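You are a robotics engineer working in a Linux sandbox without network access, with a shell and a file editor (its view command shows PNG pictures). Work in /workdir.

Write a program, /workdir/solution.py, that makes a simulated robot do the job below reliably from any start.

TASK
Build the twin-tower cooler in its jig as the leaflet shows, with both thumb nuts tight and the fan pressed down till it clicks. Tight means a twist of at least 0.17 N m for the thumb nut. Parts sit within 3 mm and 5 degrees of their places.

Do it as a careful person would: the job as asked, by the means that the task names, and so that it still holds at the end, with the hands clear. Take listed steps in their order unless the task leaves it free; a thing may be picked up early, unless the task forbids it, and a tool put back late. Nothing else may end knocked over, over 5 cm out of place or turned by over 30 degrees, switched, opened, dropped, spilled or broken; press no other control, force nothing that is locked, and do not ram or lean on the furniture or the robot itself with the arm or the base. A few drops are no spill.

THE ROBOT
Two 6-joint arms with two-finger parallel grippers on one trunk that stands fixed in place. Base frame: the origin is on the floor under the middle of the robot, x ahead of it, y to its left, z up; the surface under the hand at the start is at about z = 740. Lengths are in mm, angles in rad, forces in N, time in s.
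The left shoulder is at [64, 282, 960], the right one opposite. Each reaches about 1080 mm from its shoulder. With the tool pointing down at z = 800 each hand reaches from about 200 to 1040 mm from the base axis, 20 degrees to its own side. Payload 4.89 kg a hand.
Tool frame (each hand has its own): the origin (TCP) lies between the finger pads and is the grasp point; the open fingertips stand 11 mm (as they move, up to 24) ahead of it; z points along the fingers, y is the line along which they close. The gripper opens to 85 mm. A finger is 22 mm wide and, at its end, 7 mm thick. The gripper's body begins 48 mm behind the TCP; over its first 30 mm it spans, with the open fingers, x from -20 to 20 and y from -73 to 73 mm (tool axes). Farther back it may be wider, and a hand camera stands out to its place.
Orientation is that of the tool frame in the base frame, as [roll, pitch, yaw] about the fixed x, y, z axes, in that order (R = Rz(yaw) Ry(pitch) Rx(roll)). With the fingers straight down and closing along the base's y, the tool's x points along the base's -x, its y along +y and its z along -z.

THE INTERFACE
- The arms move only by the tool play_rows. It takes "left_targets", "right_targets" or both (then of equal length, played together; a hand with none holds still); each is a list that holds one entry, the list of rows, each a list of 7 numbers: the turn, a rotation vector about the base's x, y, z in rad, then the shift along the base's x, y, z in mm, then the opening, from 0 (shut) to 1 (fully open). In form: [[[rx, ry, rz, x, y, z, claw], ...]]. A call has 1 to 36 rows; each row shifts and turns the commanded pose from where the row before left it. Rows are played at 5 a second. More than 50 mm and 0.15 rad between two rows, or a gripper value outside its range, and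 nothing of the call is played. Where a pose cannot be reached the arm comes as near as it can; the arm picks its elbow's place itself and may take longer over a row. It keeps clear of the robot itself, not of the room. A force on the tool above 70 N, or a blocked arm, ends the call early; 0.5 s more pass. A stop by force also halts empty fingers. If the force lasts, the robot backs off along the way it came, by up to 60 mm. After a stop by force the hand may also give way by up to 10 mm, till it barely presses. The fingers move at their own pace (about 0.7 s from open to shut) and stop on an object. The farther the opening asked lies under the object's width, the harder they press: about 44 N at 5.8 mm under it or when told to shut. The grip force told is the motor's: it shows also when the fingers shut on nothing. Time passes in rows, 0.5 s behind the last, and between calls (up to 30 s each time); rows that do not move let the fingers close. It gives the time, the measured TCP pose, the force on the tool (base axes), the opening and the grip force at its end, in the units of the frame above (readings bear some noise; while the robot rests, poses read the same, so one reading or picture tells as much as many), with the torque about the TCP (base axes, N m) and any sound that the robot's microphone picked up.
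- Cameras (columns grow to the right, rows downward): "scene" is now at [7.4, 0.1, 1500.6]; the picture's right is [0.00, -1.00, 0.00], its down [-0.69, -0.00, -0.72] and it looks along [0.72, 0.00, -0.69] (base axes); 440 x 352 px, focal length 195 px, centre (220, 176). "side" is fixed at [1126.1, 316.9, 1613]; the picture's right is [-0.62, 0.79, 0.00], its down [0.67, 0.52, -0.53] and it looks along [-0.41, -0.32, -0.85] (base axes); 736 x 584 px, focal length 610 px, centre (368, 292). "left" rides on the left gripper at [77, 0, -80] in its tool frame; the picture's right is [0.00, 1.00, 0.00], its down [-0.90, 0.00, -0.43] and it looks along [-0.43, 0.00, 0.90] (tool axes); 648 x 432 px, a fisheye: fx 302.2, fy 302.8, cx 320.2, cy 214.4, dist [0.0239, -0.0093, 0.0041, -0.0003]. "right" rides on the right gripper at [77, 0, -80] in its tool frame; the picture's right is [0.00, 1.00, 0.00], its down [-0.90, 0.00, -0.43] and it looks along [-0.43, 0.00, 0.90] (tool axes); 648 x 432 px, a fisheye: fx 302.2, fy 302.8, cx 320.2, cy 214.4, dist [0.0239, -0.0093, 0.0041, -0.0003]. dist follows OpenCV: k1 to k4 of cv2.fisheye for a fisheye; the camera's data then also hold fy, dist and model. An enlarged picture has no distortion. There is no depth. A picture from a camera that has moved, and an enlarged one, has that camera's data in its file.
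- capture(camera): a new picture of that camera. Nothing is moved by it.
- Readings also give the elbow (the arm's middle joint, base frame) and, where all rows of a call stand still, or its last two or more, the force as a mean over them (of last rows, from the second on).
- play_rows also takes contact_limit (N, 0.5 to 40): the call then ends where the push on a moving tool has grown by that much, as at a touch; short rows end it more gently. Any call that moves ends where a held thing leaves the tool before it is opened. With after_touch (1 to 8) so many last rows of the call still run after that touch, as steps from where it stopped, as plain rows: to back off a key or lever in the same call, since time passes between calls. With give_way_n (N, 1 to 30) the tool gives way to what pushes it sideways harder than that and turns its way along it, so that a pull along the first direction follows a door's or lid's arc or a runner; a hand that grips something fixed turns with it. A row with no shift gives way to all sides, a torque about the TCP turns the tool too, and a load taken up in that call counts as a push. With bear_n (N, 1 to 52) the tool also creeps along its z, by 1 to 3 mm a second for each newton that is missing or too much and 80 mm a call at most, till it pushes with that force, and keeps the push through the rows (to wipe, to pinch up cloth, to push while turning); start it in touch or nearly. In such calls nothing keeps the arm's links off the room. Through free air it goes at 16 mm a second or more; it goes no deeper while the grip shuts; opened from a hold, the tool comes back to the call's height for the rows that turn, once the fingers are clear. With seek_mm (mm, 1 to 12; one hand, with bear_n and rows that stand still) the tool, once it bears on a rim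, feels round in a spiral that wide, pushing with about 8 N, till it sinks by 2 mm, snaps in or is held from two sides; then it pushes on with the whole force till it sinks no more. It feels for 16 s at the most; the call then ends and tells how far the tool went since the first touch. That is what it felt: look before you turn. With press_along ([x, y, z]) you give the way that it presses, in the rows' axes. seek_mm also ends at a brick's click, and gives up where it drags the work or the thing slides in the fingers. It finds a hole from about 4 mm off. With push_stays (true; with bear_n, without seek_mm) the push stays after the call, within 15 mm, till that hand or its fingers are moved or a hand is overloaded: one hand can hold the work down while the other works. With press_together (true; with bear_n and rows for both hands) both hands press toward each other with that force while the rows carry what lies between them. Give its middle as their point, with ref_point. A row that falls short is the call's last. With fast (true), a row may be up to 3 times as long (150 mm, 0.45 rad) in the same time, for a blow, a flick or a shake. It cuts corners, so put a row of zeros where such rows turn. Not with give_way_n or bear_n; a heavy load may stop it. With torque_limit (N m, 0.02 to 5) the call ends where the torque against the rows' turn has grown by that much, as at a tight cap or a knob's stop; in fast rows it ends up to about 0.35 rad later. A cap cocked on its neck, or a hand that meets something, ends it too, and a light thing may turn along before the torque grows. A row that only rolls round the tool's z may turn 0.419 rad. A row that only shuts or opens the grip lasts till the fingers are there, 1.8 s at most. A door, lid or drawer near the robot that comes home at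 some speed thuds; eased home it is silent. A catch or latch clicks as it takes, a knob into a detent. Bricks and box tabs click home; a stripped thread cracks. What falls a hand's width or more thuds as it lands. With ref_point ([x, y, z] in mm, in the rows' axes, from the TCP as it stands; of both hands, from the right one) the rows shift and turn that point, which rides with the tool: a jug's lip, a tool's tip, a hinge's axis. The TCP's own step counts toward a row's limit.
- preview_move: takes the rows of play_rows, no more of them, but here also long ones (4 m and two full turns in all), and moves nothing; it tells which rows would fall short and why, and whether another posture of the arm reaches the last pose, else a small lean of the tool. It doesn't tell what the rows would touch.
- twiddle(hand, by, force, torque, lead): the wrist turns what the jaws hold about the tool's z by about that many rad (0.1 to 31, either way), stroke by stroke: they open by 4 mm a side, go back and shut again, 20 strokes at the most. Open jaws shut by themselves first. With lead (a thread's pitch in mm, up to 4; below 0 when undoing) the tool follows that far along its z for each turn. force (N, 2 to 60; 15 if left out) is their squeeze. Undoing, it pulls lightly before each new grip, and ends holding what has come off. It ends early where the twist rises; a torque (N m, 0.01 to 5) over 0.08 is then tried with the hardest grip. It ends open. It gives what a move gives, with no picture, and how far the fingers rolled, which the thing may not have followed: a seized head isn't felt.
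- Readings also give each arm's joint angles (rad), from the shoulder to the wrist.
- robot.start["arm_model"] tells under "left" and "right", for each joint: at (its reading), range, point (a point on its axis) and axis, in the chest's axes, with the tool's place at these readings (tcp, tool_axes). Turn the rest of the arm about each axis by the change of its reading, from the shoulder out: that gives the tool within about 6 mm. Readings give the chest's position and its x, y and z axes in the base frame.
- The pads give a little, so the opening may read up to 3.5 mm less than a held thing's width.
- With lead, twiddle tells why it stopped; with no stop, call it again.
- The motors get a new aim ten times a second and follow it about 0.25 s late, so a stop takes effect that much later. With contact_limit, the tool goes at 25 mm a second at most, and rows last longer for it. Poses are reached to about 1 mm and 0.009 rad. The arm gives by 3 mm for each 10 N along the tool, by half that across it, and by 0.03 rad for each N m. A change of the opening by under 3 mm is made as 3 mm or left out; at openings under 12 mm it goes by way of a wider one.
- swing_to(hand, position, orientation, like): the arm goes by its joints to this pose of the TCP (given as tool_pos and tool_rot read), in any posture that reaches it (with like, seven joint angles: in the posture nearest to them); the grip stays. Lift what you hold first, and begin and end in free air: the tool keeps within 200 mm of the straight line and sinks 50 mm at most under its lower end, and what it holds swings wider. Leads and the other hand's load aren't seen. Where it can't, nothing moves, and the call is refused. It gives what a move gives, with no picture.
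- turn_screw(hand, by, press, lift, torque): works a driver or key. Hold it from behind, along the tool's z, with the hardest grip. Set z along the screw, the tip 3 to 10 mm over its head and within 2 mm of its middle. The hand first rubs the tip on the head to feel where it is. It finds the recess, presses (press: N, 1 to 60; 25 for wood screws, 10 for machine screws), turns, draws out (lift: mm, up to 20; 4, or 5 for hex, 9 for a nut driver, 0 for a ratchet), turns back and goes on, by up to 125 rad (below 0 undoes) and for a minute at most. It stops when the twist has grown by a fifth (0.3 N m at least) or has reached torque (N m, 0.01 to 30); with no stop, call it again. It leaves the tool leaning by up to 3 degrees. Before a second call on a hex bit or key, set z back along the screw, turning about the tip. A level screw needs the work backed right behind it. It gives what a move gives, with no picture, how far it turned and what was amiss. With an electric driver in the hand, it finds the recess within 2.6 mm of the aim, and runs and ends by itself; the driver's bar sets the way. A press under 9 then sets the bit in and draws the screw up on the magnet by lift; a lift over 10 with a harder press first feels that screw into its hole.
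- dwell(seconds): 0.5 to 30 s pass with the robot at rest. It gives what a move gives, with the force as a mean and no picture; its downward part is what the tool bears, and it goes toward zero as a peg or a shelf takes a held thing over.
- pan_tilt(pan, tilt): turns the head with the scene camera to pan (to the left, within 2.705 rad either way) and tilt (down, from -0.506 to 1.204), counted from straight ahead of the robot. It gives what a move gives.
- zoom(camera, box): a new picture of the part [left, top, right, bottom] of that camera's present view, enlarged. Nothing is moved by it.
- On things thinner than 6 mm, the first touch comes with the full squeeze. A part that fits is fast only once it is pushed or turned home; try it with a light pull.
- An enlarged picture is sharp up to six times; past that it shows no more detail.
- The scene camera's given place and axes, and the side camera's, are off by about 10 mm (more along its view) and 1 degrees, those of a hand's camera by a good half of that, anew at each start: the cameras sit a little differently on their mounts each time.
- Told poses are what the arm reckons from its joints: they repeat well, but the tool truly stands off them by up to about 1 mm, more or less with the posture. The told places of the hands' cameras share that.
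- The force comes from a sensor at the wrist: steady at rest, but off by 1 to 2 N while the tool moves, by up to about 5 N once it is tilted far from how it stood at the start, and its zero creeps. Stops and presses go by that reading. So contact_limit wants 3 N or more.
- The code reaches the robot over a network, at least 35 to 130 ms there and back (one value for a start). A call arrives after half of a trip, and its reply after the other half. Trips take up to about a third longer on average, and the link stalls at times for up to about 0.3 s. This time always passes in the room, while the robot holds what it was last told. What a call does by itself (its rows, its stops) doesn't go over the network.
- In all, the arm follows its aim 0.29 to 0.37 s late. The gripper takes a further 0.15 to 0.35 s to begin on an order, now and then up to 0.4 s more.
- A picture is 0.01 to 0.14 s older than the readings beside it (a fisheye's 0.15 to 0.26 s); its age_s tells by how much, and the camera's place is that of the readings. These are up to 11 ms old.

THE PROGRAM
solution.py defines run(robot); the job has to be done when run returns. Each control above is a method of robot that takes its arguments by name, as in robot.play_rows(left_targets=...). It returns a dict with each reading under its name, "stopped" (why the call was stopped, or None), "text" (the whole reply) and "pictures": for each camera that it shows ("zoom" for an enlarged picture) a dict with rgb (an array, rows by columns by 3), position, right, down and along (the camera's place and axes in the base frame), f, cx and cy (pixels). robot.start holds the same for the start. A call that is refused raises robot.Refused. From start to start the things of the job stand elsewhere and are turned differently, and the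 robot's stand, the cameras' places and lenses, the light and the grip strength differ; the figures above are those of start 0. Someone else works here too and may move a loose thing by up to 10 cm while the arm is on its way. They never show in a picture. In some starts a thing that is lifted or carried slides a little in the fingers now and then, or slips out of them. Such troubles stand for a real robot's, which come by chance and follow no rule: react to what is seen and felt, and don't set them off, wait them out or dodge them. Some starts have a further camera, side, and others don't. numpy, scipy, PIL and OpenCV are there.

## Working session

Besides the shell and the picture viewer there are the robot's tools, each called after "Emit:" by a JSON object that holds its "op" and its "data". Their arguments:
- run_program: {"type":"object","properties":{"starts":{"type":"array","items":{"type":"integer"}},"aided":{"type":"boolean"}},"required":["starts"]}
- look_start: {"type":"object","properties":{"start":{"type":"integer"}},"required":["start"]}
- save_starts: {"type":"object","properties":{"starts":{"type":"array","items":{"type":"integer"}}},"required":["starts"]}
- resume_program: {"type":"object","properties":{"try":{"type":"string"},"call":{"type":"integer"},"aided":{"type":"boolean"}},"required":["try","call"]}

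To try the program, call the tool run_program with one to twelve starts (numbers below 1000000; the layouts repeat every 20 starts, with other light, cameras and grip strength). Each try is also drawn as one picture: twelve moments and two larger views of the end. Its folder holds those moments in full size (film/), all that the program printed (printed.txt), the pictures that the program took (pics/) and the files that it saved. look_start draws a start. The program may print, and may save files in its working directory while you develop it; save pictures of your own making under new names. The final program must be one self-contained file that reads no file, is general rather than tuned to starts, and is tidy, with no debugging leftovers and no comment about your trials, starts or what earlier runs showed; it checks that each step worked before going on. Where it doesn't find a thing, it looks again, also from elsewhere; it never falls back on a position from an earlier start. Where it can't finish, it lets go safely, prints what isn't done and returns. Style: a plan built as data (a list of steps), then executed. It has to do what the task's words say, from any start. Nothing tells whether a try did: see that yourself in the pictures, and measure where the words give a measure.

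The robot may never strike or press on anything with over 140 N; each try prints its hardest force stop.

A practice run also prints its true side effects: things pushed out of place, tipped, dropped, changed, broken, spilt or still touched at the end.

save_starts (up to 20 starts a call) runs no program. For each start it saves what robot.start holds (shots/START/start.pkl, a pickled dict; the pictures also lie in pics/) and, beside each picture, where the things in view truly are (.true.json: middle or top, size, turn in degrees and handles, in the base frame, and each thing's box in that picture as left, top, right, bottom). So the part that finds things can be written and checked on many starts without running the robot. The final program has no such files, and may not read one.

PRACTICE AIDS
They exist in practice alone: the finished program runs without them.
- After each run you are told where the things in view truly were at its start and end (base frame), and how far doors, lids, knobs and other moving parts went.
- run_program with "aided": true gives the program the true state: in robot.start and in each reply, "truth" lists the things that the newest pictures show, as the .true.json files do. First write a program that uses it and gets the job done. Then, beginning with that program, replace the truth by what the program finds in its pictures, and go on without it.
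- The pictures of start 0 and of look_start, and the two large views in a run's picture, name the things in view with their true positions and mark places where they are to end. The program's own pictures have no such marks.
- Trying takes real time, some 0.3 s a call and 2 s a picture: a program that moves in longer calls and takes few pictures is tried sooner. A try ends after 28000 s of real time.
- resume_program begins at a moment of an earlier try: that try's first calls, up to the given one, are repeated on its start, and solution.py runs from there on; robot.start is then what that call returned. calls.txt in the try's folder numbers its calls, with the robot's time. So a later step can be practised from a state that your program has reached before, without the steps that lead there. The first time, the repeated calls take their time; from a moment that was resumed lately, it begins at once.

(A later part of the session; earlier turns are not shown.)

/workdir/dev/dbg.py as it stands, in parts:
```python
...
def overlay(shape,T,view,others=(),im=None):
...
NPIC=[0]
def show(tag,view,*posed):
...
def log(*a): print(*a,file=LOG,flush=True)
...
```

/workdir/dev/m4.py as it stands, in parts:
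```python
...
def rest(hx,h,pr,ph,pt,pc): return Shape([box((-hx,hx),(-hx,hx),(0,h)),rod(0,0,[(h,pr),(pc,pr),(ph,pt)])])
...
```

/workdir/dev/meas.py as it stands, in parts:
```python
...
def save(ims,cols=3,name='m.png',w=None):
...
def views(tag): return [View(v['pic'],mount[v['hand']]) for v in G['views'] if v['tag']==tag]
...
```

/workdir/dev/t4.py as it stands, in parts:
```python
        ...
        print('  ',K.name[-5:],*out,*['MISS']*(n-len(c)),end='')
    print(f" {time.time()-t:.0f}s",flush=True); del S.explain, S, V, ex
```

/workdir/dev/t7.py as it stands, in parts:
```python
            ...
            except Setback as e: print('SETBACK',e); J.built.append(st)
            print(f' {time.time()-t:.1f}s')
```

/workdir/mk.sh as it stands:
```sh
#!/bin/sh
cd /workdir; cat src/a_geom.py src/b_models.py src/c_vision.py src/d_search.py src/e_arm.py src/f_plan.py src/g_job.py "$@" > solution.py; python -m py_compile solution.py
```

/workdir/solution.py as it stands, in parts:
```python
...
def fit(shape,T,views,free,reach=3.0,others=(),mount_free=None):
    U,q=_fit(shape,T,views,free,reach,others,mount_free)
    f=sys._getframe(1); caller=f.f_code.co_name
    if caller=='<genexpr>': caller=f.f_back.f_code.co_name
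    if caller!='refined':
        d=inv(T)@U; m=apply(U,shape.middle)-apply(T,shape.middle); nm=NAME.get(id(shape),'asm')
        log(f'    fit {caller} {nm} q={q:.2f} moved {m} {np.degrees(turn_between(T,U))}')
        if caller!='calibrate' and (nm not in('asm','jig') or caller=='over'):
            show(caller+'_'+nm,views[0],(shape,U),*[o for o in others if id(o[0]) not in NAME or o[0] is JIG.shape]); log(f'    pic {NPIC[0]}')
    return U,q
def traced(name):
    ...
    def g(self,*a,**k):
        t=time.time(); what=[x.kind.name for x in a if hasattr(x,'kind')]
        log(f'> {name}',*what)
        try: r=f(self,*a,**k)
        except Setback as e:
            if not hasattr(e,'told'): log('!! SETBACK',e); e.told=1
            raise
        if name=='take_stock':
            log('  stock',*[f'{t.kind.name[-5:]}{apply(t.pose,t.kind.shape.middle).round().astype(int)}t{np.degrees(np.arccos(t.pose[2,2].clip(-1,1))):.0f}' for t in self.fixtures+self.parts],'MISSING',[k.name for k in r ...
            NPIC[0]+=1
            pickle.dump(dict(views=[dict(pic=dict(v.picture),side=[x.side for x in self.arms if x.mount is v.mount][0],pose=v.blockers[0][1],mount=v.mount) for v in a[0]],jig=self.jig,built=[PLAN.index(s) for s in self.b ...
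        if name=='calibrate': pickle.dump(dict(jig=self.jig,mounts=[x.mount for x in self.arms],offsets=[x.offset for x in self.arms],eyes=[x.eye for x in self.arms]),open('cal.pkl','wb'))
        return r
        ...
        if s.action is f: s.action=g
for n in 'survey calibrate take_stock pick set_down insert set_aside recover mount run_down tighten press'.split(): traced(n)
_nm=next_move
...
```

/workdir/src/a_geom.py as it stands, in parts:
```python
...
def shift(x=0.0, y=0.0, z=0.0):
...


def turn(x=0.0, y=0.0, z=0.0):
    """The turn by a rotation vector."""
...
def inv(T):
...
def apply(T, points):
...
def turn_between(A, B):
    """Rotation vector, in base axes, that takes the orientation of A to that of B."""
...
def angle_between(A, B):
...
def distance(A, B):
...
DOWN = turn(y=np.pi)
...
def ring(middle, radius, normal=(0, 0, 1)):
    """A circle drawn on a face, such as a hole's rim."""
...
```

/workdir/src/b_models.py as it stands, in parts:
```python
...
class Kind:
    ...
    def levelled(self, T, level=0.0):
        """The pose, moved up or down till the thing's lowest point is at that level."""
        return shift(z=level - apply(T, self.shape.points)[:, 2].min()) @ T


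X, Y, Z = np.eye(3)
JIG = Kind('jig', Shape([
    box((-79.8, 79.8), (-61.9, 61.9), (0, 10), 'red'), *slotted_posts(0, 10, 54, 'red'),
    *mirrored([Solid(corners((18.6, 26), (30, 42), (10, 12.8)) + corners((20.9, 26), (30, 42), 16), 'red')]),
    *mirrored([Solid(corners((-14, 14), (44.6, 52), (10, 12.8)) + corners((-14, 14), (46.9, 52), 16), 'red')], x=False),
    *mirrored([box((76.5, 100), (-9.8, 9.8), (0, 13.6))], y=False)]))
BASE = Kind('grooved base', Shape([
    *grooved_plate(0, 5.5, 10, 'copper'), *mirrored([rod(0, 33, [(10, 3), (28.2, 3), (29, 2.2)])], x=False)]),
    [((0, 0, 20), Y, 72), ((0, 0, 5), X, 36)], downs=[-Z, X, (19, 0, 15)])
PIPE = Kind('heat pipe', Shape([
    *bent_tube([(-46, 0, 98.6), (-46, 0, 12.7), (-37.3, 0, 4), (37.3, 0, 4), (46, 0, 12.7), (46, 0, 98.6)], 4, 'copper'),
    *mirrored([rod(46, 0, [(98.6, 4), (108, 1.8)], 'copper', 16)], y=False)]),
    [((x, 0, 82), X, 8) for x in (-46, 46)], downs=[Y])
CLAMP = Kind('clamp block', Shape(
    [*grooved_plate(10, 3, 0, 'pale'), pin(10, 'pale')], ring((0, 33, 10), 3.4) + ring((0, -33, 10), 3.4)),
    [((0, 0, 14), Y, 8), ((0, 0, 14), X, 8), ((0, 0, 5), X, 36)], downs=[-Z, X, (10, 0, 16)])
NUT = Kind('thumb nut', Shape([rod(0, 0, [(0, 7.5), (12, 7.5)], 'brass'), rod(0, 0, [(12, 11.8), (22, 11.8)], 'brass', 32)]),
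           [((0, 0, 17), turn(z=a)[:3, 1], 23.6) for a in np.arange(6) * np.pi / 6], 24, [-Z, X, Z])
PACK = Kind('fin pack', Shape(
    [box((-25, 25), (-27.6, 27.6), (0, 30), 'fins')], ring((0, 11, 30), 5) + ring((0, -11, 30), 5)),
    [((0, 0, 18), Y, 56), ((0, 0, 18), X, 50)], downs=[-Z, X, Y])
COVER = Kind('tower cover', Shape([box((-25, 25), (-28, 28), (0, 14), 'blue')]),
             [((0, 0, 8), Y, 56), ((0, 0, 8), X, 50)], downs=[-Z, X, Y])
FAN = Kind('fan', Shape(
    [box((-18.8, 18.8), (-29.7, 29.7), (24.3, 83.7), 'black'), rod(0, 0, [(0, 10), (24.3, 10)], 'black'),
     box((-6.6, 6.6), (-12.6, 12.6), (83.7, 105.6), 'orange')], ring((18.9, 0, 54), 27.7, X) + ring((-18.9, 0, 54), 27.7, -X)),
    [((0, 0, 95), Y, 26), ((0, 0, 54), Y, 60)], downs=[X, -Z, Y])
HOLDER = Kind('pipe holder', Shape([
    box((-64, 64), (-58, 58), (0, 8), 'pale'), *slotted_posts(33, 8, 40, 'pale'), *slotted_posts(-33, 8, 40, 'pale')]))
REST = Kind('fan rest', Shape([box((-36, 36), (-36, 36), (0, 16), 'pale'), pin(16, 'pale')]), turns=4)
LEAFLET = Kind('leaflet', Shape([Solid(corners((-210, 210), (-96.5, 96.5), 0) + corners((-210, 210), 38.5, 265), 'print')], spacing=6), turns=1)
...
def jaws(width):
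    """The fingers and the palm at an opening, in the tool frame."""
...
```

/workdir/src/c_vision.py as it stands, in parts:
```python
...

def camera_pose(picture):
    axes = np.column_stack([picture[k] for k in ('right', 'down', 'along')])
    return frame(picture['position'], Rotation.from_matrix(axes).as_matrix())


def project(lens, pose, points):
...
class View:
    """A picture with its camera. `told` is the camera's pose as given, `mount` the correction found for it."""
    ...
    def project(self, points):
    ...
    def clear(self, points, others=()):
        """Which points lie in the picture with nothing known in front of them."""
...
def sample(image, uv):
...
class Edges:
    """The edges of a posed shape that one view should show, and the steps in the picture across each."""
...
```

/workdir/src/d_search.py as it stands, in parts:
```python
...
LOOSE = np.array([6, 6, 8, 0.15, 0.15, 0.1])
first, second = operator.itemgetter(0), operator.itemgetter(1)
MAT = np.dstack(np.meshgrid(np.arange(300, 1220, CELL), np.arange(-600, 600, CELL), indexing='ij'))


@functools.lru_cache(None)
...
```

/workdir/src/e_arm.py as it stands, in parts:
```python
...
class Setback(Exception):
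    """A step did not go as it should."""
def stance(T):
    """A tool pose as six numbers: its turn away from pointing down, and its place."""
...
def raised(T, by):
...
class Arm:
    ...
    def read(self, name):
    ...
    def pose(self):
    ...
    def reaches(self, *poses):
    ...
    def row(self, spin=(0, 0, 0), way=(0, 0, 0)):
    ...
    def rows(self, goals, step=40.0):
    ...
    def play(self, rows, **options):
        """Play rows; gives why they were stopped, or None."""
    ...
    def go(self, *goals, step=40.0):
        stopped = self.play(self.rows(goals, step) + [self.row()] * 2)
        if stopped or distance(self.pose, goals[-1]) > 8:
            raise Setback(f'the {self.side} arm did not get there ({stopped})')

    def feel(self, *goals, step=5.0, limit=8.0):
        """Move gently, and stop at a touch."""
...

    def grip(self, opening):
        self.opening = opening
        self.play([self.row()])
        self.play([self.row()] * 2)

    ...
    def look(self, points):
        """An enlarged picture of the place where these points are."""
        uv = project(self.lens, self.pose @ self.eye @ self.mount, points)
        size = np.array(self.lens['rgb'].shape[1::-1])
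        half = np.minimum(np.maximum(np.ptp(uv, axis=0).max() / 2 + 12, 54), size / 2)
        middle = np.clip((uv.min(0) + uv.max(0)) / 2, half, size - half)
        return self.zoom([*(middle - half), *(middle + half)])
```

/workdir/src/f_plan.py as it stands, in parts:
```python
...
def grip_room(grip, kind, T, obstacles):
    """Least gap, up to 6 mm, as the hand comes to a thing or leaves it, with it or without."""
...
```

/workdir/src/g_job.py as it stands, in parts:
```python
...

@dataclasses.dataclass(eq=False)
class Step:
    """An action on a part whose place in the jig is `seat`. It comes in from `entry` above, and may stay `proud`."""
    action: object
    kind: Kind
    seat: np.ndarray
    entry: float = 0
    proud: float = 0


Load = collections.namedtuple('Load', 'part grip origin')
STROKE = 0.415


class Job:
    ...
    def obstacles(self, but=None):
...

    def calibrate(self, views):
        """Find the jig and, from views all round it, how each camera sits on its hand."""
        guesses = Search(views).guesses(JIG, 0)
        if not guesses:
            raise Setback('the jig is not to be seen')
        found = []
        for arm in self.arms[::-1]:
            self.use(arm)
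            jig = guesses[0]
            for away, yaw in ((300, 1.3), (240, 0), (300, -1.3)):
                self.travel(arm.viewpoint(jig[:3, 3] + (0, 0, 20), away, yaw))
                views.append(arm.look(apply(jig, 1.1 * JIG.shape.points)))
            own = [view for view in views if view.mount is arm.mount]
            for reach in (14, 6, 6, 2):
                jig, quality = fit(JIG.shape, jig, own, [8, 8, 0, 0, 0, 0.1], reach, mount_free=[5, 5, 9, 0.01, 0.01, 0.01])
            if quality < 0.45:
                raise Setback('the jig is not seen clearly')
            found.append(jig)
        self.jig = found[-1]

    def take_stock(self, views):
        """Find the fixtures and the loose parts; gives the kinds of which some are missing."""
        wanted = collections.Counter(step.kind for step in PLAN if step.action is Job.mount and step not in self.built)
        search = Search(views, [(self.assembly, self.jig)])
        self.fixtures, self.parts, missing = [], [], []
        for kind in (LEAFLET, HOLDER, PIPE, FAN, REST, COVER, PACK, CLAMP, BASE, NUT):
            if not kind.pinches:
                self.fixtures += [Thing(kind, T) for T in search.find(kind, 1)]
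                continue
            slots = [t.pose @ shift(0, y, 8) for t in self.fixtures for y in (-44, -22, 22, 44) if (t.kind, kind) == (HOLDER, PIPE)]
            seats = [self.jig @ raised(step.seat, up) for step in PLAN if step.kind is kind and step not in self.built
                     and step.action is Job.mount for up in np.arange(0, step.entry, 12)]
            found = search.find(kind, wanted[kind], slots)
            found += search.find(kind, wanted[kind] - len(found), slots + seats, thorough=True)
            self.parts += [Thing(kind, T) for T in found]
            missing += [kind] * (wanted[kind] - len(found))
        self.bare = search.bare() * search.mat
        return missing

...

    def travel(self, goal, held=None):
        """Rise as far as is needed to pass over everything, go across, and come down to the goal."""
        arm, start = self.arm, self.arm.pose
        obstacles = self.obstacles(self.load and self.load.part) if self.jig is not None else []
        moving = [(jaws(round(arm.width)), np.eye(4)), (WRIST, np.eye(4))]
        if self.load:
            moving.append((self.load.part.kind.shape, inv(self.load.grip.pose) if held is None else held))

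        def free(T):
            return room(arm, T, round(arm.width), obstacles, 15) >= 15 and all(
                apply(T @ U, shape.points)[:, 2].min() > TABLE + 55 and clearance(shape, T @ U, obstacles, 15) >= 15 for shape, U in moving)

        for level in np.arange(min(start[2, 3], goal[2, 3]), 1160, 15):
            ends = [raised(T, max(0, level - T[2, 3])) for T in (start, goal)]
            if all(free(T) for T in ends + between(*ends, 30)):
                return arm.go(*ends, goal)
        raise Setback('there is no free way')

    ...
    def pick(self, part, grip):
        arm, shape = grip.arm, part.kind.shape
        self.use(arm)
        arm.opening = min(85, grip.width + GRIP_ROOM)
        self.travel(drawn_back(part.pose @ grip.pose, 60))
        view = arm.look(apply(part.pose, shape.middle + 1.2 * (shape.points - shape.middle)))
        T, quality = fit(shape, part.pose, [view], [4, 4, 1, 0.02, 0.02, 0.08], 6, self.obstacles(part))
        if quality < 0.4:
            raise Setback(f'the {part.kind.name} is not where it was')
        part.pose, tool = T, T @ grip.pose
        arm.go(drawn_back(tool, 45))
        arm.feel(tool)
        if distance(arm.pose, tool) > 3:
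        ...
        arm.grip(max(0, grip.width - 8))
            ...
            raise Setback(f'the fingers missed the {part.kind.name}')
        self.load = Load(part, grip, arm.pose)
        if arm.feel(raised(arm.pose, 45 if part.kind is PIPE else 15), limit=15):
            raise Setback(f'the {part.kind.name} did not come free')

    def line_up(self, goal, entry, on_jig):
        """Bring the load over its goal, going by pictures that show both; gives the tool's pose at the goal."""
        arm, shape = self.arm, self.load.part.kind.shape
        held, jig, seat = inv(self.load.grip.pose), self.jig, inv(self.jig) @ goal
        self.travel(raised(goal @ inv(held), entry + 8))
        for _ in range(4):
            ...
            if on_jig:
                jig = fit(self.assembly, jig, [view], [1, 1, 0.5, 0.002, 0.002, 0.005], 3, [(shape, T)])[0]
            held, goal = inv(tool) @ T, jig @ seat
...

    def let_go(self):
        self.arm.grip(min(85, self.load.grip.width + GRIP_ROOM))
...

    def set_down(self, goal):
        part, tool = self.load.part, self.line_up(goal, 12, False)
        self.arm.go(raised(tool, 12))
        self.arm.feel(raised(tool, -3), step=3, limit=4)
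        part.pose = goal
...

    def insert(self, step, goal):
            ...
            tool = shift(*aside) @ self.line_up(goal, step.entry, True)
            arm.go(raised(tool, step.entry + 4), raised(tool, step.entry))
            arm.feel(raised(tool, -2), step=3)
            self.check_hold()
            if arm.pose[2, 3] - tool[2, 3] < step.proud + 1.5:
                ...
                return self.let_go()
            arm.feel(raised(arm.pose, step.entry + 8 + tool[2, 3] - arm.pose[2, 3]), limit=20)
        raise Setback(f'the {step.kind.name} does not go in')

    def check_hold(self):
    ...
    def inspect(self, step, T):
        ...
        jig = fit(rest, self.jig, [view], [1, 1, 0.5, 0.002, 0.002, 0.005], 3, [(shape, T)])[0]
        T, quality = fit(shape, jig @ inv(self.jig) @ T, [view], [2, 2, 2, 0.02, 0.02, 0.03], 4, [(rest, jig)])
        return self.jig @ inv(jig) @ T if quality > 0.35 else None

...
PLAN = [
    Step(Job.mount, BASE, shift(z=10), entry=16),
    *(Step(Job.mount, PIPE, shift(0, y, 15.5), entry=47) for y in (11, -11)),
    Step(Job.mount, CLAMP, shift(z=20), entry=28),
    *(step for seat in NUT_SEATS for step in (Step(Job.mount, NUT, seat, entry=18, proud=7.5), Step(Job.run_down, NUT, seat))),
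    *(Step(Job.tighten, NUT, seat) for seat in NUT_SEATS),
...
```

```bash
cd /workdir && sed -n "671,684p;708,714p;760,768p" runs/016_start121/log.txt | cut -c1-200; cat runs/016_start121/printed.txt | head -20; ls runs/016_start121 | grep -v "^v0\|^v1"
```

```text
!! SETBACK the fin pack does not go in
> recover
  [892.9] l play n=16  -> [ 737.7 -172.3  826. ] [ 0.2 -1.   2.1] F[ 0.5  0.1 -0.3] M0.03 w50.0 g36.7  
!! SETBACK the left arm did not get there (None)
> recover
  [894.6] l play n=5  -> [ 738.1 -173.4  817.5] [ 0.2 -1.5  2.1] F[ 0.9 -0.2 -0.5] M0.03 w50.0 g36.0  
  [899.4] l play n=18 {'contact_limit': 5} -> [ 738.4 -173.1  768.4] [-0.2 -1.5  2.1] F[0.6 0.1 0.3] M0.03 w50.0 g36.2 stopped in row 18 (left hand): the force on the tool changed by as much as was as
  [900.7] l play n=1  -> [ 738.4 -173.1  768.5] [-0.2 -1.5  2.1] F[0.3 0.2 0. ] M0.03 w60.1 g0.0  
  [902.0] l play n=2  -> [ 738.4 -173.1  768.4] [-0.2 -1.5  2.1] F[ 0.1 -0.1 -0.3] M0.04 w60.1 g0.0  
  [903.8] l play n=5  -> [ 737.3 -173.3  813. ] [-0.3 -1.5  2.1] F[-0.1  0.4 -0.8] M-0.01 w60.1 g0.0  
  [904.8] l play n=1  -> [ 737.3 -173.3  812.8] [-0.2 -1.5  2.1] F[-0.1  0.  -0.6] M-0.01 w60.1 g0.1  
  [905.9] l play n=2  -> [ 737.3 -173.3  812.8] [-0.2 -1.5  2.1] F[ 0.2  0.5 -0.5] M-0.02 w60.1 g0.1  
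  [908.3] l play n=8 {'contact_limit': 20} -> [ 735.8 -173.4  852.8] [-0.2 -1.5  2.1] F[ 0.6  0.2 -0.6] M0.0 w60.1 g0.0  
> survey
> insert fin pack
  [972.6] l play n=17  -> [ 738.7 -170.6  915.6] [ 0.2 -1.8  2.1] F[ 0.4  0.1 -0.2] M0.01 w40.7 g0.0 stopped in row 5 (left hand): the held thing left the tool; the commanded pose is now the  
!! SETBACK the left arm did not get there (stopped in row 5 (left hand): the held thing left the tool; the commanded pose is now the measured one)
> recover
  [973.6] l play n=1  -> [ 738.7 -170.7  915.4] [ 0.2 -1.7  2.1] F[ 1.   0.2 -0.4] M0.01 w40.7 g0.0  
  [974.8] l play n=2  -> [ 738.7 -170.7  915.5] [ 0.2 -1.7  2.1] F[ 0.4  0.  -0.2] M0.02 w40.7 g0.0  
  [978.1] l play n=8 {'contact_limit': 20} -> [ 736.9 -169.9  955.3] [ 0.2 -1.8  2.1] F[ 0.5  0.2 -0.9] M0.0 w40.7 g0.1  
    fit line_up fin pack q=0.50 moved [-5.77 -0.68  2.31] [-1.01 18.71  1.66]
    pic 147
    fit line_up asm q=0.49 moved [-0.    0.05  0.42] [ 0.11 -0.03  0.03]
  [1046.2] r play n=5  -> [675.3 191.9 904.7] [-0.  10.6  0.2] F[1.  0.  0.9] M-0.02 w50.0 g35.8  {'right hand out of reach, approached as far as the arm can': 'row 1 (row 1: joint 3 at its end (1 is 
  [1047.2] r play n=5  -> [675.1 190.7 904.7] [ 0.3 10.9  0.8] F[1.6 0.7 4.2] M0.01 w50.0 g35.8  {'right hand out of reach, approached as far as the arm can': 'row 1 (row 1: joint 3 at its end (1 is a
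!! SETBACK the right arm did not get there (None)
> recover
  [1048.2] r play n=16  -> [673.5 189.3 912.4] [ 0.4 11.2  0.7] F[ 0.9 -0.2 -0.9] M-0.03 w50.0 g36.3  {'right hand out of reach, approached as far as the arm can': 'row 1 (row 1: joint 3 at its end (1
!! SETBACK the right arm did not get there (None)
Setback: the fin pack does not go in
Setback: the left arm did not get there (None)
Setback: the left arm did not get there (stopped in row 5 (left hand): the held thing left the tool; the commanded pose is now the measured one)
Setback: the right arm did not get there (None)
Setback: the right arm did not get there (None)
Setback: the right arm did not get there (None)
Not done: mount fin pack
Not done: mount fin pack
Not done: mount tower cover
Not done: mount tower cover
Not done: mount fan
Not done: press fan
cal.pkl
calls.txt
film
film.png
log.txt
pics
printed.txt
solution.py
stock001.pkl
stock136.pkl
stock138.pkl
stock148.pkl
```

```bash
cd /workdir && python - <<'E'
import re
p='src/c_vision.py'; s=open(p).read()
s=s.rstrip('\n')+'''


def scan(shape, T, view, span, about, others):
    """Of the poses within a span of T, in the axes of the pose `about`, a few whose edges meet the strongest steps."""
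    edges = Edges(shape, T, view, 0, others)
    if not len(edges.local):
        return []
    lever = np.linalg.norm(apply(T, edges.local) - about[:3, 3], axis=1).mean()
    pitch = 1.25 / np.repeat([1, lever], 3)
    grid = np.array(list(itertools.product(*(np.arange(-n, n + 1) for n in np.round(span / pitch)))))
    moves = np.tile(np.eye(4), (len(grid), 1, 1))
    moves[:, :3, 3], moves[:, :3, :3] = (grid * pitch)[:, :3], Rotation.from_rotvec((grid * pitch)[:, 3:]).as_matrix()
    poses = about @ moves @ inv(about) @ T
    some = slice(None, None, 1 + len(edges.local) // 200)
    uv = view.project(edges.local[some] @ poses[:, :3, :3].transpose(0, 2, 1) + poses[:, None, :3, 3])
    soft, across = cv2.GaussianBlur(view.features, (0, 0), 0.45 * edges.scale), 0.7 * edges.scale * edges.across[some]
    steps = ((sample(soft, uv + across) - sample(soft, uv - across)) ** 2).sum(2)
    scores, found = steps / (steps + 0.12 ** 2) @ edges.weight[some], []
    for _ in range(5):
        found.append(poses[scores.argmax()])
        scores[np.abs(grid - grid[scores.argmax()]).max(1) < 2] = 0
    return found


def locate(shape, T, view, slack, span, others=(), about=None):
    """Pose of a thing expected at T, and how well it is seen: within the slack, unless one within the span suits clearly better."""
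    about = shift(*apply(T, shape.middle)) if about is None else about
    axes, span = np.kron(np.eye(2), about[:3, :3]), np.array(span, float)
    near, quality = fit(shape, T, [view], axes * slack, 2, others)
    fits = [fit(shape, U, [view], axes * np.maximum(slack, span / 6), 1.6, others) for U in scan(shape, T, view, span, about, others)]
    far, better = max(fits, key=second, default=(T, 0))
    return (far, better) if better > quality + 0.07 else (near, quality)
'''
s=s.replace("def camera_pose(picture):","first, second = operator.itemgetter(0), operator.itemgetter(1)\n\n\ndef camera_pose(picture):",1)
open(p,'w').write(s+'\n\n')
p='src/d_search.py'; s=open(p).read()
s=s.replace("first, second = operator.itemgetter(0), operator.itemgetter(1)\n","")
open(p,'w').write(s)
p='src/b_models.py'; s=open(p).read()
s=s.replace("ring((0, 11, 30), 5) + ring((0, -11, 30), 5)","ring((0, 11, 30), 5.7) + ring((0, -11, 30), 5.7)")
s=s.replace('''        return shift(z=level - apply(T, self.shape.points)[:, 2].min()) @ T
''','''        return shift(z=level - apply(T, self.shape.points)[:, 2].min()) @ T

    def lies_level(self, T):
        return any(T[2, :3] @ rest[2, :3] > 0.99999 for rest in self.rests)
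''')
open(p,'w').write(s)
p='src/e_arm.py'; s=open(p).read()
s=s.replace('''        stopped = self.play(self.rows(goals, step) + [self.row()] * 2)
        if stopped or''','''        stopped = self.play(self.rows(goals, step) + [self.row()] * 2)
        if not stopped and distance(self.pose, goals[-1]) > 2.5:
            stopped = self.play(self.rows(goals[-1:], 10) + [self.row()] * 2)
        if stopped or''')
s=s.replace('''    def grip(self, opening):''','''    def slide(self, level, near=1.0):
        """Move gently up or down to a level; after a touch go on from where the arm has given way, while that gains ground."""
        for _ in range(8):
            before = self.pose[2, 3]
            stopped = self.feel(raised(self.pose, level - before), step=3)
            if not stopped or abs(self.pose[2, 3] - level) < near or abs(self.pose[2, 3] - before) < 0.7:
                break

    def grip(self, opening):''')
s=s.replace("np.ptp(uv, axis=0).max() / 2 + 12, 54)","np.ptp(uv, axis=0).max() / 2 + 20, 90)")
open(p,'w').write(s)
p='src/g_job.py'; s=open(p).read()
s=s.replace("Load = collections.namedtuple('Load', 'part grip origin')\n",'''@dataclasses.dataclass
class Load:
    """A part in the fingers: its pose in the tool frame, and the tool's pose when it was gripped."""
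    part: Thing
    grip: Grip
    held: np.ndarray
    origin: np.ndarray


''')
s=s.replace("def travel(self, goal, held=None):","def travel(self, goal):").replace("inv(self.load.grip.pose) if held is None else held","self.load.held")
s=s.replace('''        T, quality = fit(shape, part.pose, [view], [4, 4, 1, 0.02, 0.02, 0.08], 6, self.obstacles(part))
        if quality < 0.4:''','''        lean = 0 if part.kind.lies_level(part.pose) else 0.02
        T, quality = locate(shape, part.pose, view, [2, 2, 0.3, lean, lean, 0.03], [10, 10, 0, 0, 0, 0.15], self.obstacles(part))
        if quality < 0.45:''')
s=s.replace("        self.load = Load(part, grip, arm.pose)\n","""        off = inv(arm.pose) @ tool
        self.load = Load(part, grip, shift(off[0, 3], 0, off[2, 3]) @ turn(y=off[0, 2]) @ inv(grip.pose), arm.pose)
""")
a=s.index("        arm, shape = self.arm, self.load.part.kind.shape\n        held, jig"); b=s.index("    def let_go")
s=s[:a]+'''        arm, load, kind = self.arm, self.load, self.load.part.kind
        jig, seat = self.jig, inv(self.jig) @ goal
        self.travel(raised(goal @ inv(load.held), entry + 8))
        for _ in range(3):
            tool = arm.pose
            view = arm.look(np.vstack([apply(tool @ load.held, kind.shape.points), apply(goal, 1.3 * kind.shape.points)]))
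            T, quality = locate(kind.shape, tool @ load.held, view, [0.4, 0.3, 0.2, 0.003, 0.003, 0.005], [6, 0, 9, 0, 0.3, 0],
                                [(self.assembly, jig)], tool)
            if on_jig:
                jig = fit(self.assembly, jig, [view], JIG_SLACK, 3, [(kind.shape, T)])[0]
            load.held, goal = inv(tool) @ T, jig @ seat
            over, grip = raised(goal @ inv(load.held), entry + 8), load.grip._replace(pose=inv(load.held))
            if distance(over, tool) < 3 and angle_between(over, tool) < 0.04 and quality > 0.4:
                return goal @ grip.pose
            if quality < 0.4 or not arm.reaches(over) or not grip_room(grip, kind, goal, self.obstacles(load.part)):
                break
            arm.go(raised(over, 4), over)
        raise Setback(f'the {kind.name} does not sit right in the fingers')

'''+s[b:]
s=s.replace('''            arm.feel(raised(tool, -2), step=3)
            self.check_hold()''','''            arm.slide(tool[2, 3] - 2, step.proud + 3)
            self.check_hold()''')
s=s.replace("            arm.feel(raised(arm.pose, step.entry + 8 + tool[2, 3] - arm.pose[2, 3]), limit=20)\n","            arm.slide(tool[2, 3] + step.entry + 8)\n")
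s=s.replace("[1, 1, 0.5, 0.002, 0.002, 0.005]","JIG_SLACK").replace("STROKE = 0.415\n","STROKE = 0.415\nJIG_SLACK = np.array([1, 1, 0.3, 0.001, 0.001, 0.003])\n")
s=s.replace("        T, quality = fit(shape, jig @ inv(self.jig) @ T, [view], [2, 2, 2, 0.02, 0.02, 0.03], 4, [(rest, jig)])\n","        T, quality = locate(shape, jig @ inv(self.jig) @ T, view, [0.7, 0.7, 0.4, 0.005, 0.005, 0.02], [5, 5, 12, 0, 0, 0], [(rest, jig)])\n")
open(p,'w').write(s)
E
cat > dev/dbg2.py <<'E'
NAME={id(k.shape):k.name for k in (JIG,BASE,PIPE,CLAMP,NUT,PACK,COVER,FAN,HOLDER,REST,LEAFLET)}
import sys
JOB=[None]
_fit=fit
def fit(shape,T,views,free,reach=3.0,others=(),mount_free=None):
    U,q=_fit(shape,T,views,free,reach,others,mount_free)
    f=sys._getframe(1); caller=f.f_code.co_name
    if caller in('<genexpr>','<listcomp>'): caller=f.f_back.f_code.co_name
    if caller=='locate': QS.append(round(float(q),2))
    elif caller!='refined':
        m=apply(U,shape.middle)-apply(T,shape.middle); nm=NAME.get(id(shape),'asm')
        if caller=='over': show(caller+'_'+nm,views[0],(shape,U))
        log(f'    fit {caller} {nm} q={q:.2f} moved {m.round(1)} {np.degrees(turn_between(T,U)).round(1)}',f'pic {NPIC[0]}' if caller=='over' else '')
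    return U,q
QS=[]
_locate=locate
def locate(shape,T,view,slack,span,others=(),about=None):
    QS.clear(); t=time.time()
    U,q=_locate(shape,T,view,slack,span,others,about)
    caller=sys._getframe(1).f_code.co_name; nm=NAME.get(id(shape),'asm'); m=apply(U,shape.middle)-apply(T,shape.middle)
    show(caller+'_'+nm,view,(shape,U),*[o for o in others if id(o[0]) not in NAME or o[0] is JIG.shape])
    log(f'    locate {caller} {nm} q={q:.2f} {QS} moved {m.round(1)} {np.degrees(turn_between(T,U)).round(1)} pic {NPIC[0]} {time.time()-t:.1f}s')
    pic=dict(view.picture); pic['rgb']=cv2.imencode('.jpg',np.asarray(pic['rgb']),[cv2.IMWRITE_JPEG_QUALITY,98])[1]
    pickle.dump(dict(caller=caller,name=nm,T=T,U=U,q=q,pic=pic,mount=view.mount,tool=view.blockers[0][1],width=round(JOB[0].arm.width),slack=slack,span=span,about=about,
        others=[(NAME.get(id(s),'asm'),V) for s,V in others],built=[PLAN.index(s) for s in JOB[0].built]),open(f'loc{NPIC[0]:03d}.pkl','wb'))
    return U,q
def traced(name):
    f=getattr(Job,name)
    def g(self,*a,**k):
        JOB[0]=self
        t=time.time(); what=[x.kind.name for x in a if hasattr(x,'kind')]
        log(f'> {name}',*what)
        try: r=f(self,*a,**k)
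        except Setback as e:
            if not hasattr(e,'told'): log('!! SETBACK',e); e.told=1
            raise
        if name=='take_stock':
            log('  stock',*[f'{t.kind.name[-5:]}{apply(t.pose,t.kind.shape.middle).round().astype(int)}t{np.degrees(np.arccos(t.pose[2,2].clip(-1,1))):.0f}' for t in self.fixtures+self.parts],'MISSING',[k.name for k in r],f'{time.time()-t:.0f}s')
            NPIC[0]+=1
            pickle.dump(dict(views=[dict(pic=dict(v.picture),side=[x.side for x in self.arms if x.mount is v.mount][0],pose=v.blockers[0][1],mount=v.mount) for v in a[0]],jig=self.jig,built=[PLAN.index(s) for s in self.built]),open(f'stock{NPIC[0]:03d}.pkl','wb'))
        if name=='calibrate': pickle.dump(dict(jig=self.jig,mounts=[x.mount for x in self.arms],offsets=[x.offset for x in self.arms],eyes=[x.eye for x in self.arms]),open('cal.pkl','wb'))
        return r
    g.__name__=name
    setattr(Job,name,g)
    for s in PLAN:
        if s.action is f: s.action=g
for n in 'survey calibrate take_stock pick set_down insert set_aside recover mount run_down tighten press'.split(): traced(n)
_nm=next_move
def next_move(arms,part,goals,stops,obstacles,lift):
    t=time.time(); m=_nm(arms,part,goals,stops,obstacles,lift)
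    log('  plan',part.kind.name,m and f'{m.grip.arm.side} w{m.grip.width} from {stance(part.pose@m.grip.pose)[3:].round()} {np.degrees(stance(part.pose@m.grip.pose)[:3]).round()} to {stance(m.goal@m.grip.pose)[3:].round(1)} {np.degrees(stance(m.goal@m.grip.pose)[:3]).round()} final={m.final}',f'{time.time()-t:.1f}s')
    return m
E
./mk.sh dev/dbg.py dev/dbg2.py; cat dev/sv.py | head -20; cat runs/016_start121/pics/143_zoom.json; df -h /workdir | tail -1; du -sh runs
```

```text
import glob, json, os, pickle, sys, time
exec(''.join(open(f'/workdir/src/{n}.py').read() for n in ('a_geom','b_models','c_vision')))
if os.path.exists('/workdir/src/d_search.py'): exec(open('/workdir/src/d_search.py').read())
np.set_printoptions(precision=2,suppress=True,linewidth=170)
_m=open('/workdir/dev/meas.py').read(); exec(_m[_m.index('def overlay'):_m.index('def edge_scan')])
NAMES={'grooved base':BASE,'clamp block':CLAMP,'u-shaped heat pipe':PIPE,'fin pack':PACK,'tower cover':COVER,'thumb nut':NUT,'tower fan':FAN,'fan rest':REST,'pipe holder':HOLDER}
def truth(s):
    th={}
    for f in glob.glob(f'/workdir/shots/{s%20}/pics/*.true.json'):
        for x in json.load(open(f))['things']: th[(x['name'],tuple(x['centre']))]=x
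    return list(th.values())
def survey(s):
    m={h:np.eye(4) for h in HANDS}
    D=pickle.load(open(sorted(glob.glob(f'/workdir/runs/*_start{s}/survey.pkl'))[-1],'rb'))
    V=[View(d['pic'],m[d['side']],[(jaws(85),d['pose'])]) for d in D]
    return V

def survey(s,cal=False):
    m={h:np.eye(4) for h in HANDS}
    D=pickle.load(open(sorted(glob.glob(f'/workdir/runs/*_start{s}/survey.pkl'))[-1],'rb'))
{"position": [645.2, 72.9, 909.2], "right": [-1.0, -0.0003, 0.0004], "down": [-0.0002, 0.9028, 0.4301], "along": [-0.0005, 0.4301, -0.9028], "f": 1600.9, "cx": 344.6, "cy": 111.1, "age_s": 0.189}/dev/vda        252G  2.5G   79G   4% /
941M	runs
```

```bash
cd /workdir && cat > dev/t8.py <<'E'
exec(open('/workdir/dev/sv.py').read())
from PIL import Image
def pic(run,n,side=0):
    c=pickle.load(open(f'runs/{run}/cal.pkl','rb')); p=json.load(open(f'runs/{run}/pics/{n:03d}_zoom.json')); p['rgb']=np.array(Image.open(f'runs/{run}/pics/{n:03d}_zoom.png').convert('RGB'))
    tool=camera_pose(p)@inv(c['eyes'][side]); return p,c['mounts'][side],tool
ims=[]
import re
calls=open('runs/016_start121/calls.txt').read().splitlines()
for run,n,kind,z,w,yaw in (('016_start121',143,NUT,33.6,24,0),('016_start121',int(sys.argv[1]),PACK,27.7,50,np.pi/2)):
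    p,m,tool=pic(run,n); v=View(p,m,[(jaws(w),tool)])
    T=tool@inv(shift(z=z)@turn(z=yaw)@DOWN)
    for d in (np.eye(4),shift(3,0,-4)@turn(y=0.15),shift(-4,0,3)@turn(y=-0.22)):
        t=time.time(); U,q=locate(kind.shape,tool@d@inv(tool)@T,v,[0.4,0.3,0.2,0.003,0.003,0.005],[6,0,9,0,0.3,0],[],tool)
        E=inv(tool)@U@inv(T)@tool
        print(kind.name,round(q,2),E[:3,3],np.degrees(Rotation.from_matrix(E[:3,:3]).as_rotvec()),f'{time.time()-t:.1f}s')
        ims.append(overlay(kind.shape,U,v))
save(ims,3,500)
E
grep -n "def save" -A6 dev/sv.py; awk '$0~/zoom/' runs/016_start121/calls.txt | awk '{print $1,$2,$3,$4}' | tr '\n' ';' | cut -c1-1500
```

```text
5 8.9 s zoom;7 12.2 s zoom;9 15.3 s zoom;11 18.7 s zoom;14 24.4 s zoom;16 27.7 s zoom;18 30.8 s zoom;20 34.1 s zoom;22 38.7 s zoom;24 42.4 s zoom;26 46.2 s zoom;29 55.8 s zoom;31 59.5 s zoom;33 63.3 s zoom;35 78.2 s zoom;42 91.4 s zoom;49 102.0 s zoom;56 115.4 s zoom;62 124.7 s zoom;64 130.2 s zoom;71 142.4 s zoom;77 153.4 s zoom;79 156.9 s zoom;86 170.2 s zoom;92 181.5 s zoom;94 186.5 s zoom;101 202.4 s zoom;107 212.0 s zoom;109 218.7 s zoom;116 231.4 s zoom;118 233.6 s zoom;120 235.6 s zoom;122 237.6 s zoom;128 246.4 s zoom;134 254.8 s zoom;136 261.4 s zoom;154 411.0 s zoom;156 416.4 s zoom;163 429.7 s zoom;165 432.1 s zoom;167 434.0 s zoom;169 435.8 s zoom;175 444.7 s zoom;177 447.4 s zoom;179 449.4 s zoom;181 451.2 s zoom;187 461.2 s zoom;193 469.9 s zoom;195 476.5 s zoom;213 625.7 s zoom;215 628.0 s zoom;223 651.1 s zoom;231 676.5 s zoom;238 688.3 s zoom;240 690.4 s zoom;242 692.9 s zoom;244 694.7 s zoom;249 705.4 s zoom;251 707.7 s zoom;253 709.7 s zoom;255 711.8 s zoom;262 726.8 s zoom;264 731.0 s zoom;271 742.8 s zoom;273 744.9 s zoom;275 747.0 s zoom;277 749.1 s zoom;282 756.1 s zoom;284 758.1 s zoom;289 767.3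 s zoom;291 769.3 s zoom;293 771.2 s zoom;295 773.0 s zoom;301 780.9 s zoom;307 794.4 s zoom;309 798.7 s zoom;316 811.3 s zoom;318 813.1 s zoom;323 822.6 s zoom;325 824.4 s zoom;327 826.5 s zoom;329 828.4 s zoom;334 835.2 s zoom;336 837.1 s zoom;338 838.9 s zoom;343 848.3 s zoom;345 850.2 s zoom;347 852.0 s zoom;349 853.9 s zoom;355 864.1 s zoom;357 866.0 s zoom
```

```bash
cd /workdir && python - <<'E'
import json,glob
for f in sorted(glob.glob('runs/016_start121/pics/*_zoom.json')):
    p=json.load(open(f))
    if abs(p['position'][2]-986.5)<1.5 and abs(p['position'][1]-196)<3: print(f,p['position'])
E
grep -n "save\b" dev/meas.py | head -3
```

```text
runs/016_start121/pics/282_zoom.json [602.0, 196.4, 986.7]
runs/016_start121/pics/294_zoom.json [602.9, 196.4, 987.9]
runs/016_start121/pics/363_zoom.json [602.8, 195.9, 987.8]
runs/016_start121/pics/370_zoom.json [603.1, 195.5, 986.2]
runs/016_start121/pics/382_zoom.json [602.7, 195.6, 987.0]
runs/016_start121/pics/391_zoom.json [601.8, 196.5, 986.6]
runs/016_start121/pics/403_zoom.json [602.7, 195.6, 986.6]
runs/016_start121/pics/416_zoom.json [602.5, 196.4, 986.4]
runs/016_start121/pics/490_zoom.json [601.0, 195.7, 985.7]
runs/016_start121/pics/535_zoom.json [602.1, 195.8, 986.3]
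13:def save(ims,cols=3,name='m.png',w=None):
```

```bash
cd /workdir && sed -i 's/save(ims,3,500)/save(ims,3,w=500)/' dev/t8.py && python dev/t8.py 282
```

```text
thumb nut 0.83 [0.76 0.   0.21] [ 0.02 -0.07 -0.  ] 0.1s
thumb nut 0.83 [0.64 0.02 0.44] [ 0.02 -0.18 -0.  ] 0.1s
thumb nut 0.83 [0.68 0.01 0.39] [ 0.03 -0.18 -0.  ] 0.1s
fin pack 0.73 [-0.5   0.01  9.24] [ 0.02  2.84 -0.11] 0.1s
fin pack 0.73 [-0.41  0.01  9.12] [ 0.03  2.89 -0.11] 0.1s
fin pack 0.73 [-0.44  0.01  9.15] [ 0.02  2.83 -0.12] 0.1s
```

View /workdir/m.png

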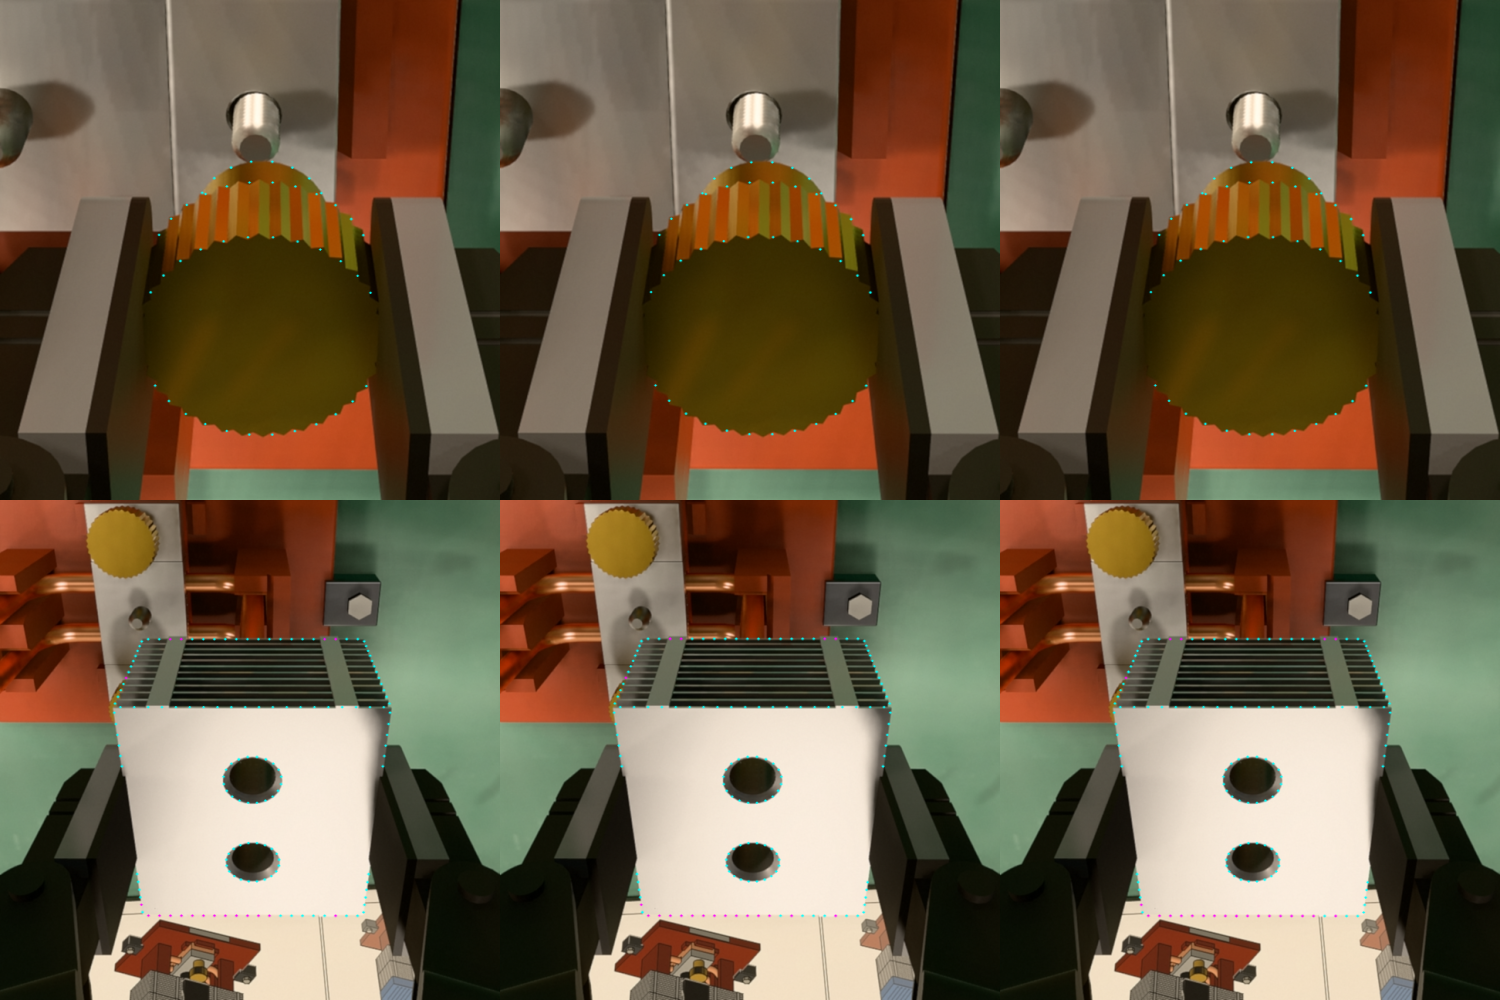

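```bash
cd /workdir && python - <<'E'
p='src/g_job.py'; s=open(p).read()
s=s.replace("[6, 0, 9, 0, 0.3, 0]","[12, 0, 18, 0, 0.3, 0]")
s=s.replace("entry + 8","entry + HOVER").replace("STROKE = 0.415\n","STROKE = 0.415\nHOVER = 18\n")
s=s.replace("arm.go(raised(tool, step.entry + 4), raised(tool, step.entry))","arm.go(raised(tool, step.entry + 12))")
s=s.replace("self.arm.go(raised(tool, 12))\n        self.arm.feel(raised(tool, -3), step=3, limit=4)","self.arm.go(raised(tool, 20))\n        self.arm.feel(raised(tool, -3), step=3, limit=4)")
s=s.replace("            moving.append((self.load.part.kind.shape, self.load.held))","            moving += [(self.load.part.kind.shape, shift(z=slid) @ self.load.held) for slid in (0, 12)]")
open(p,'w').write(s)
E
./mk.sh dev/dbg.py dev/dbg2.py
```

```text
(no output)
```

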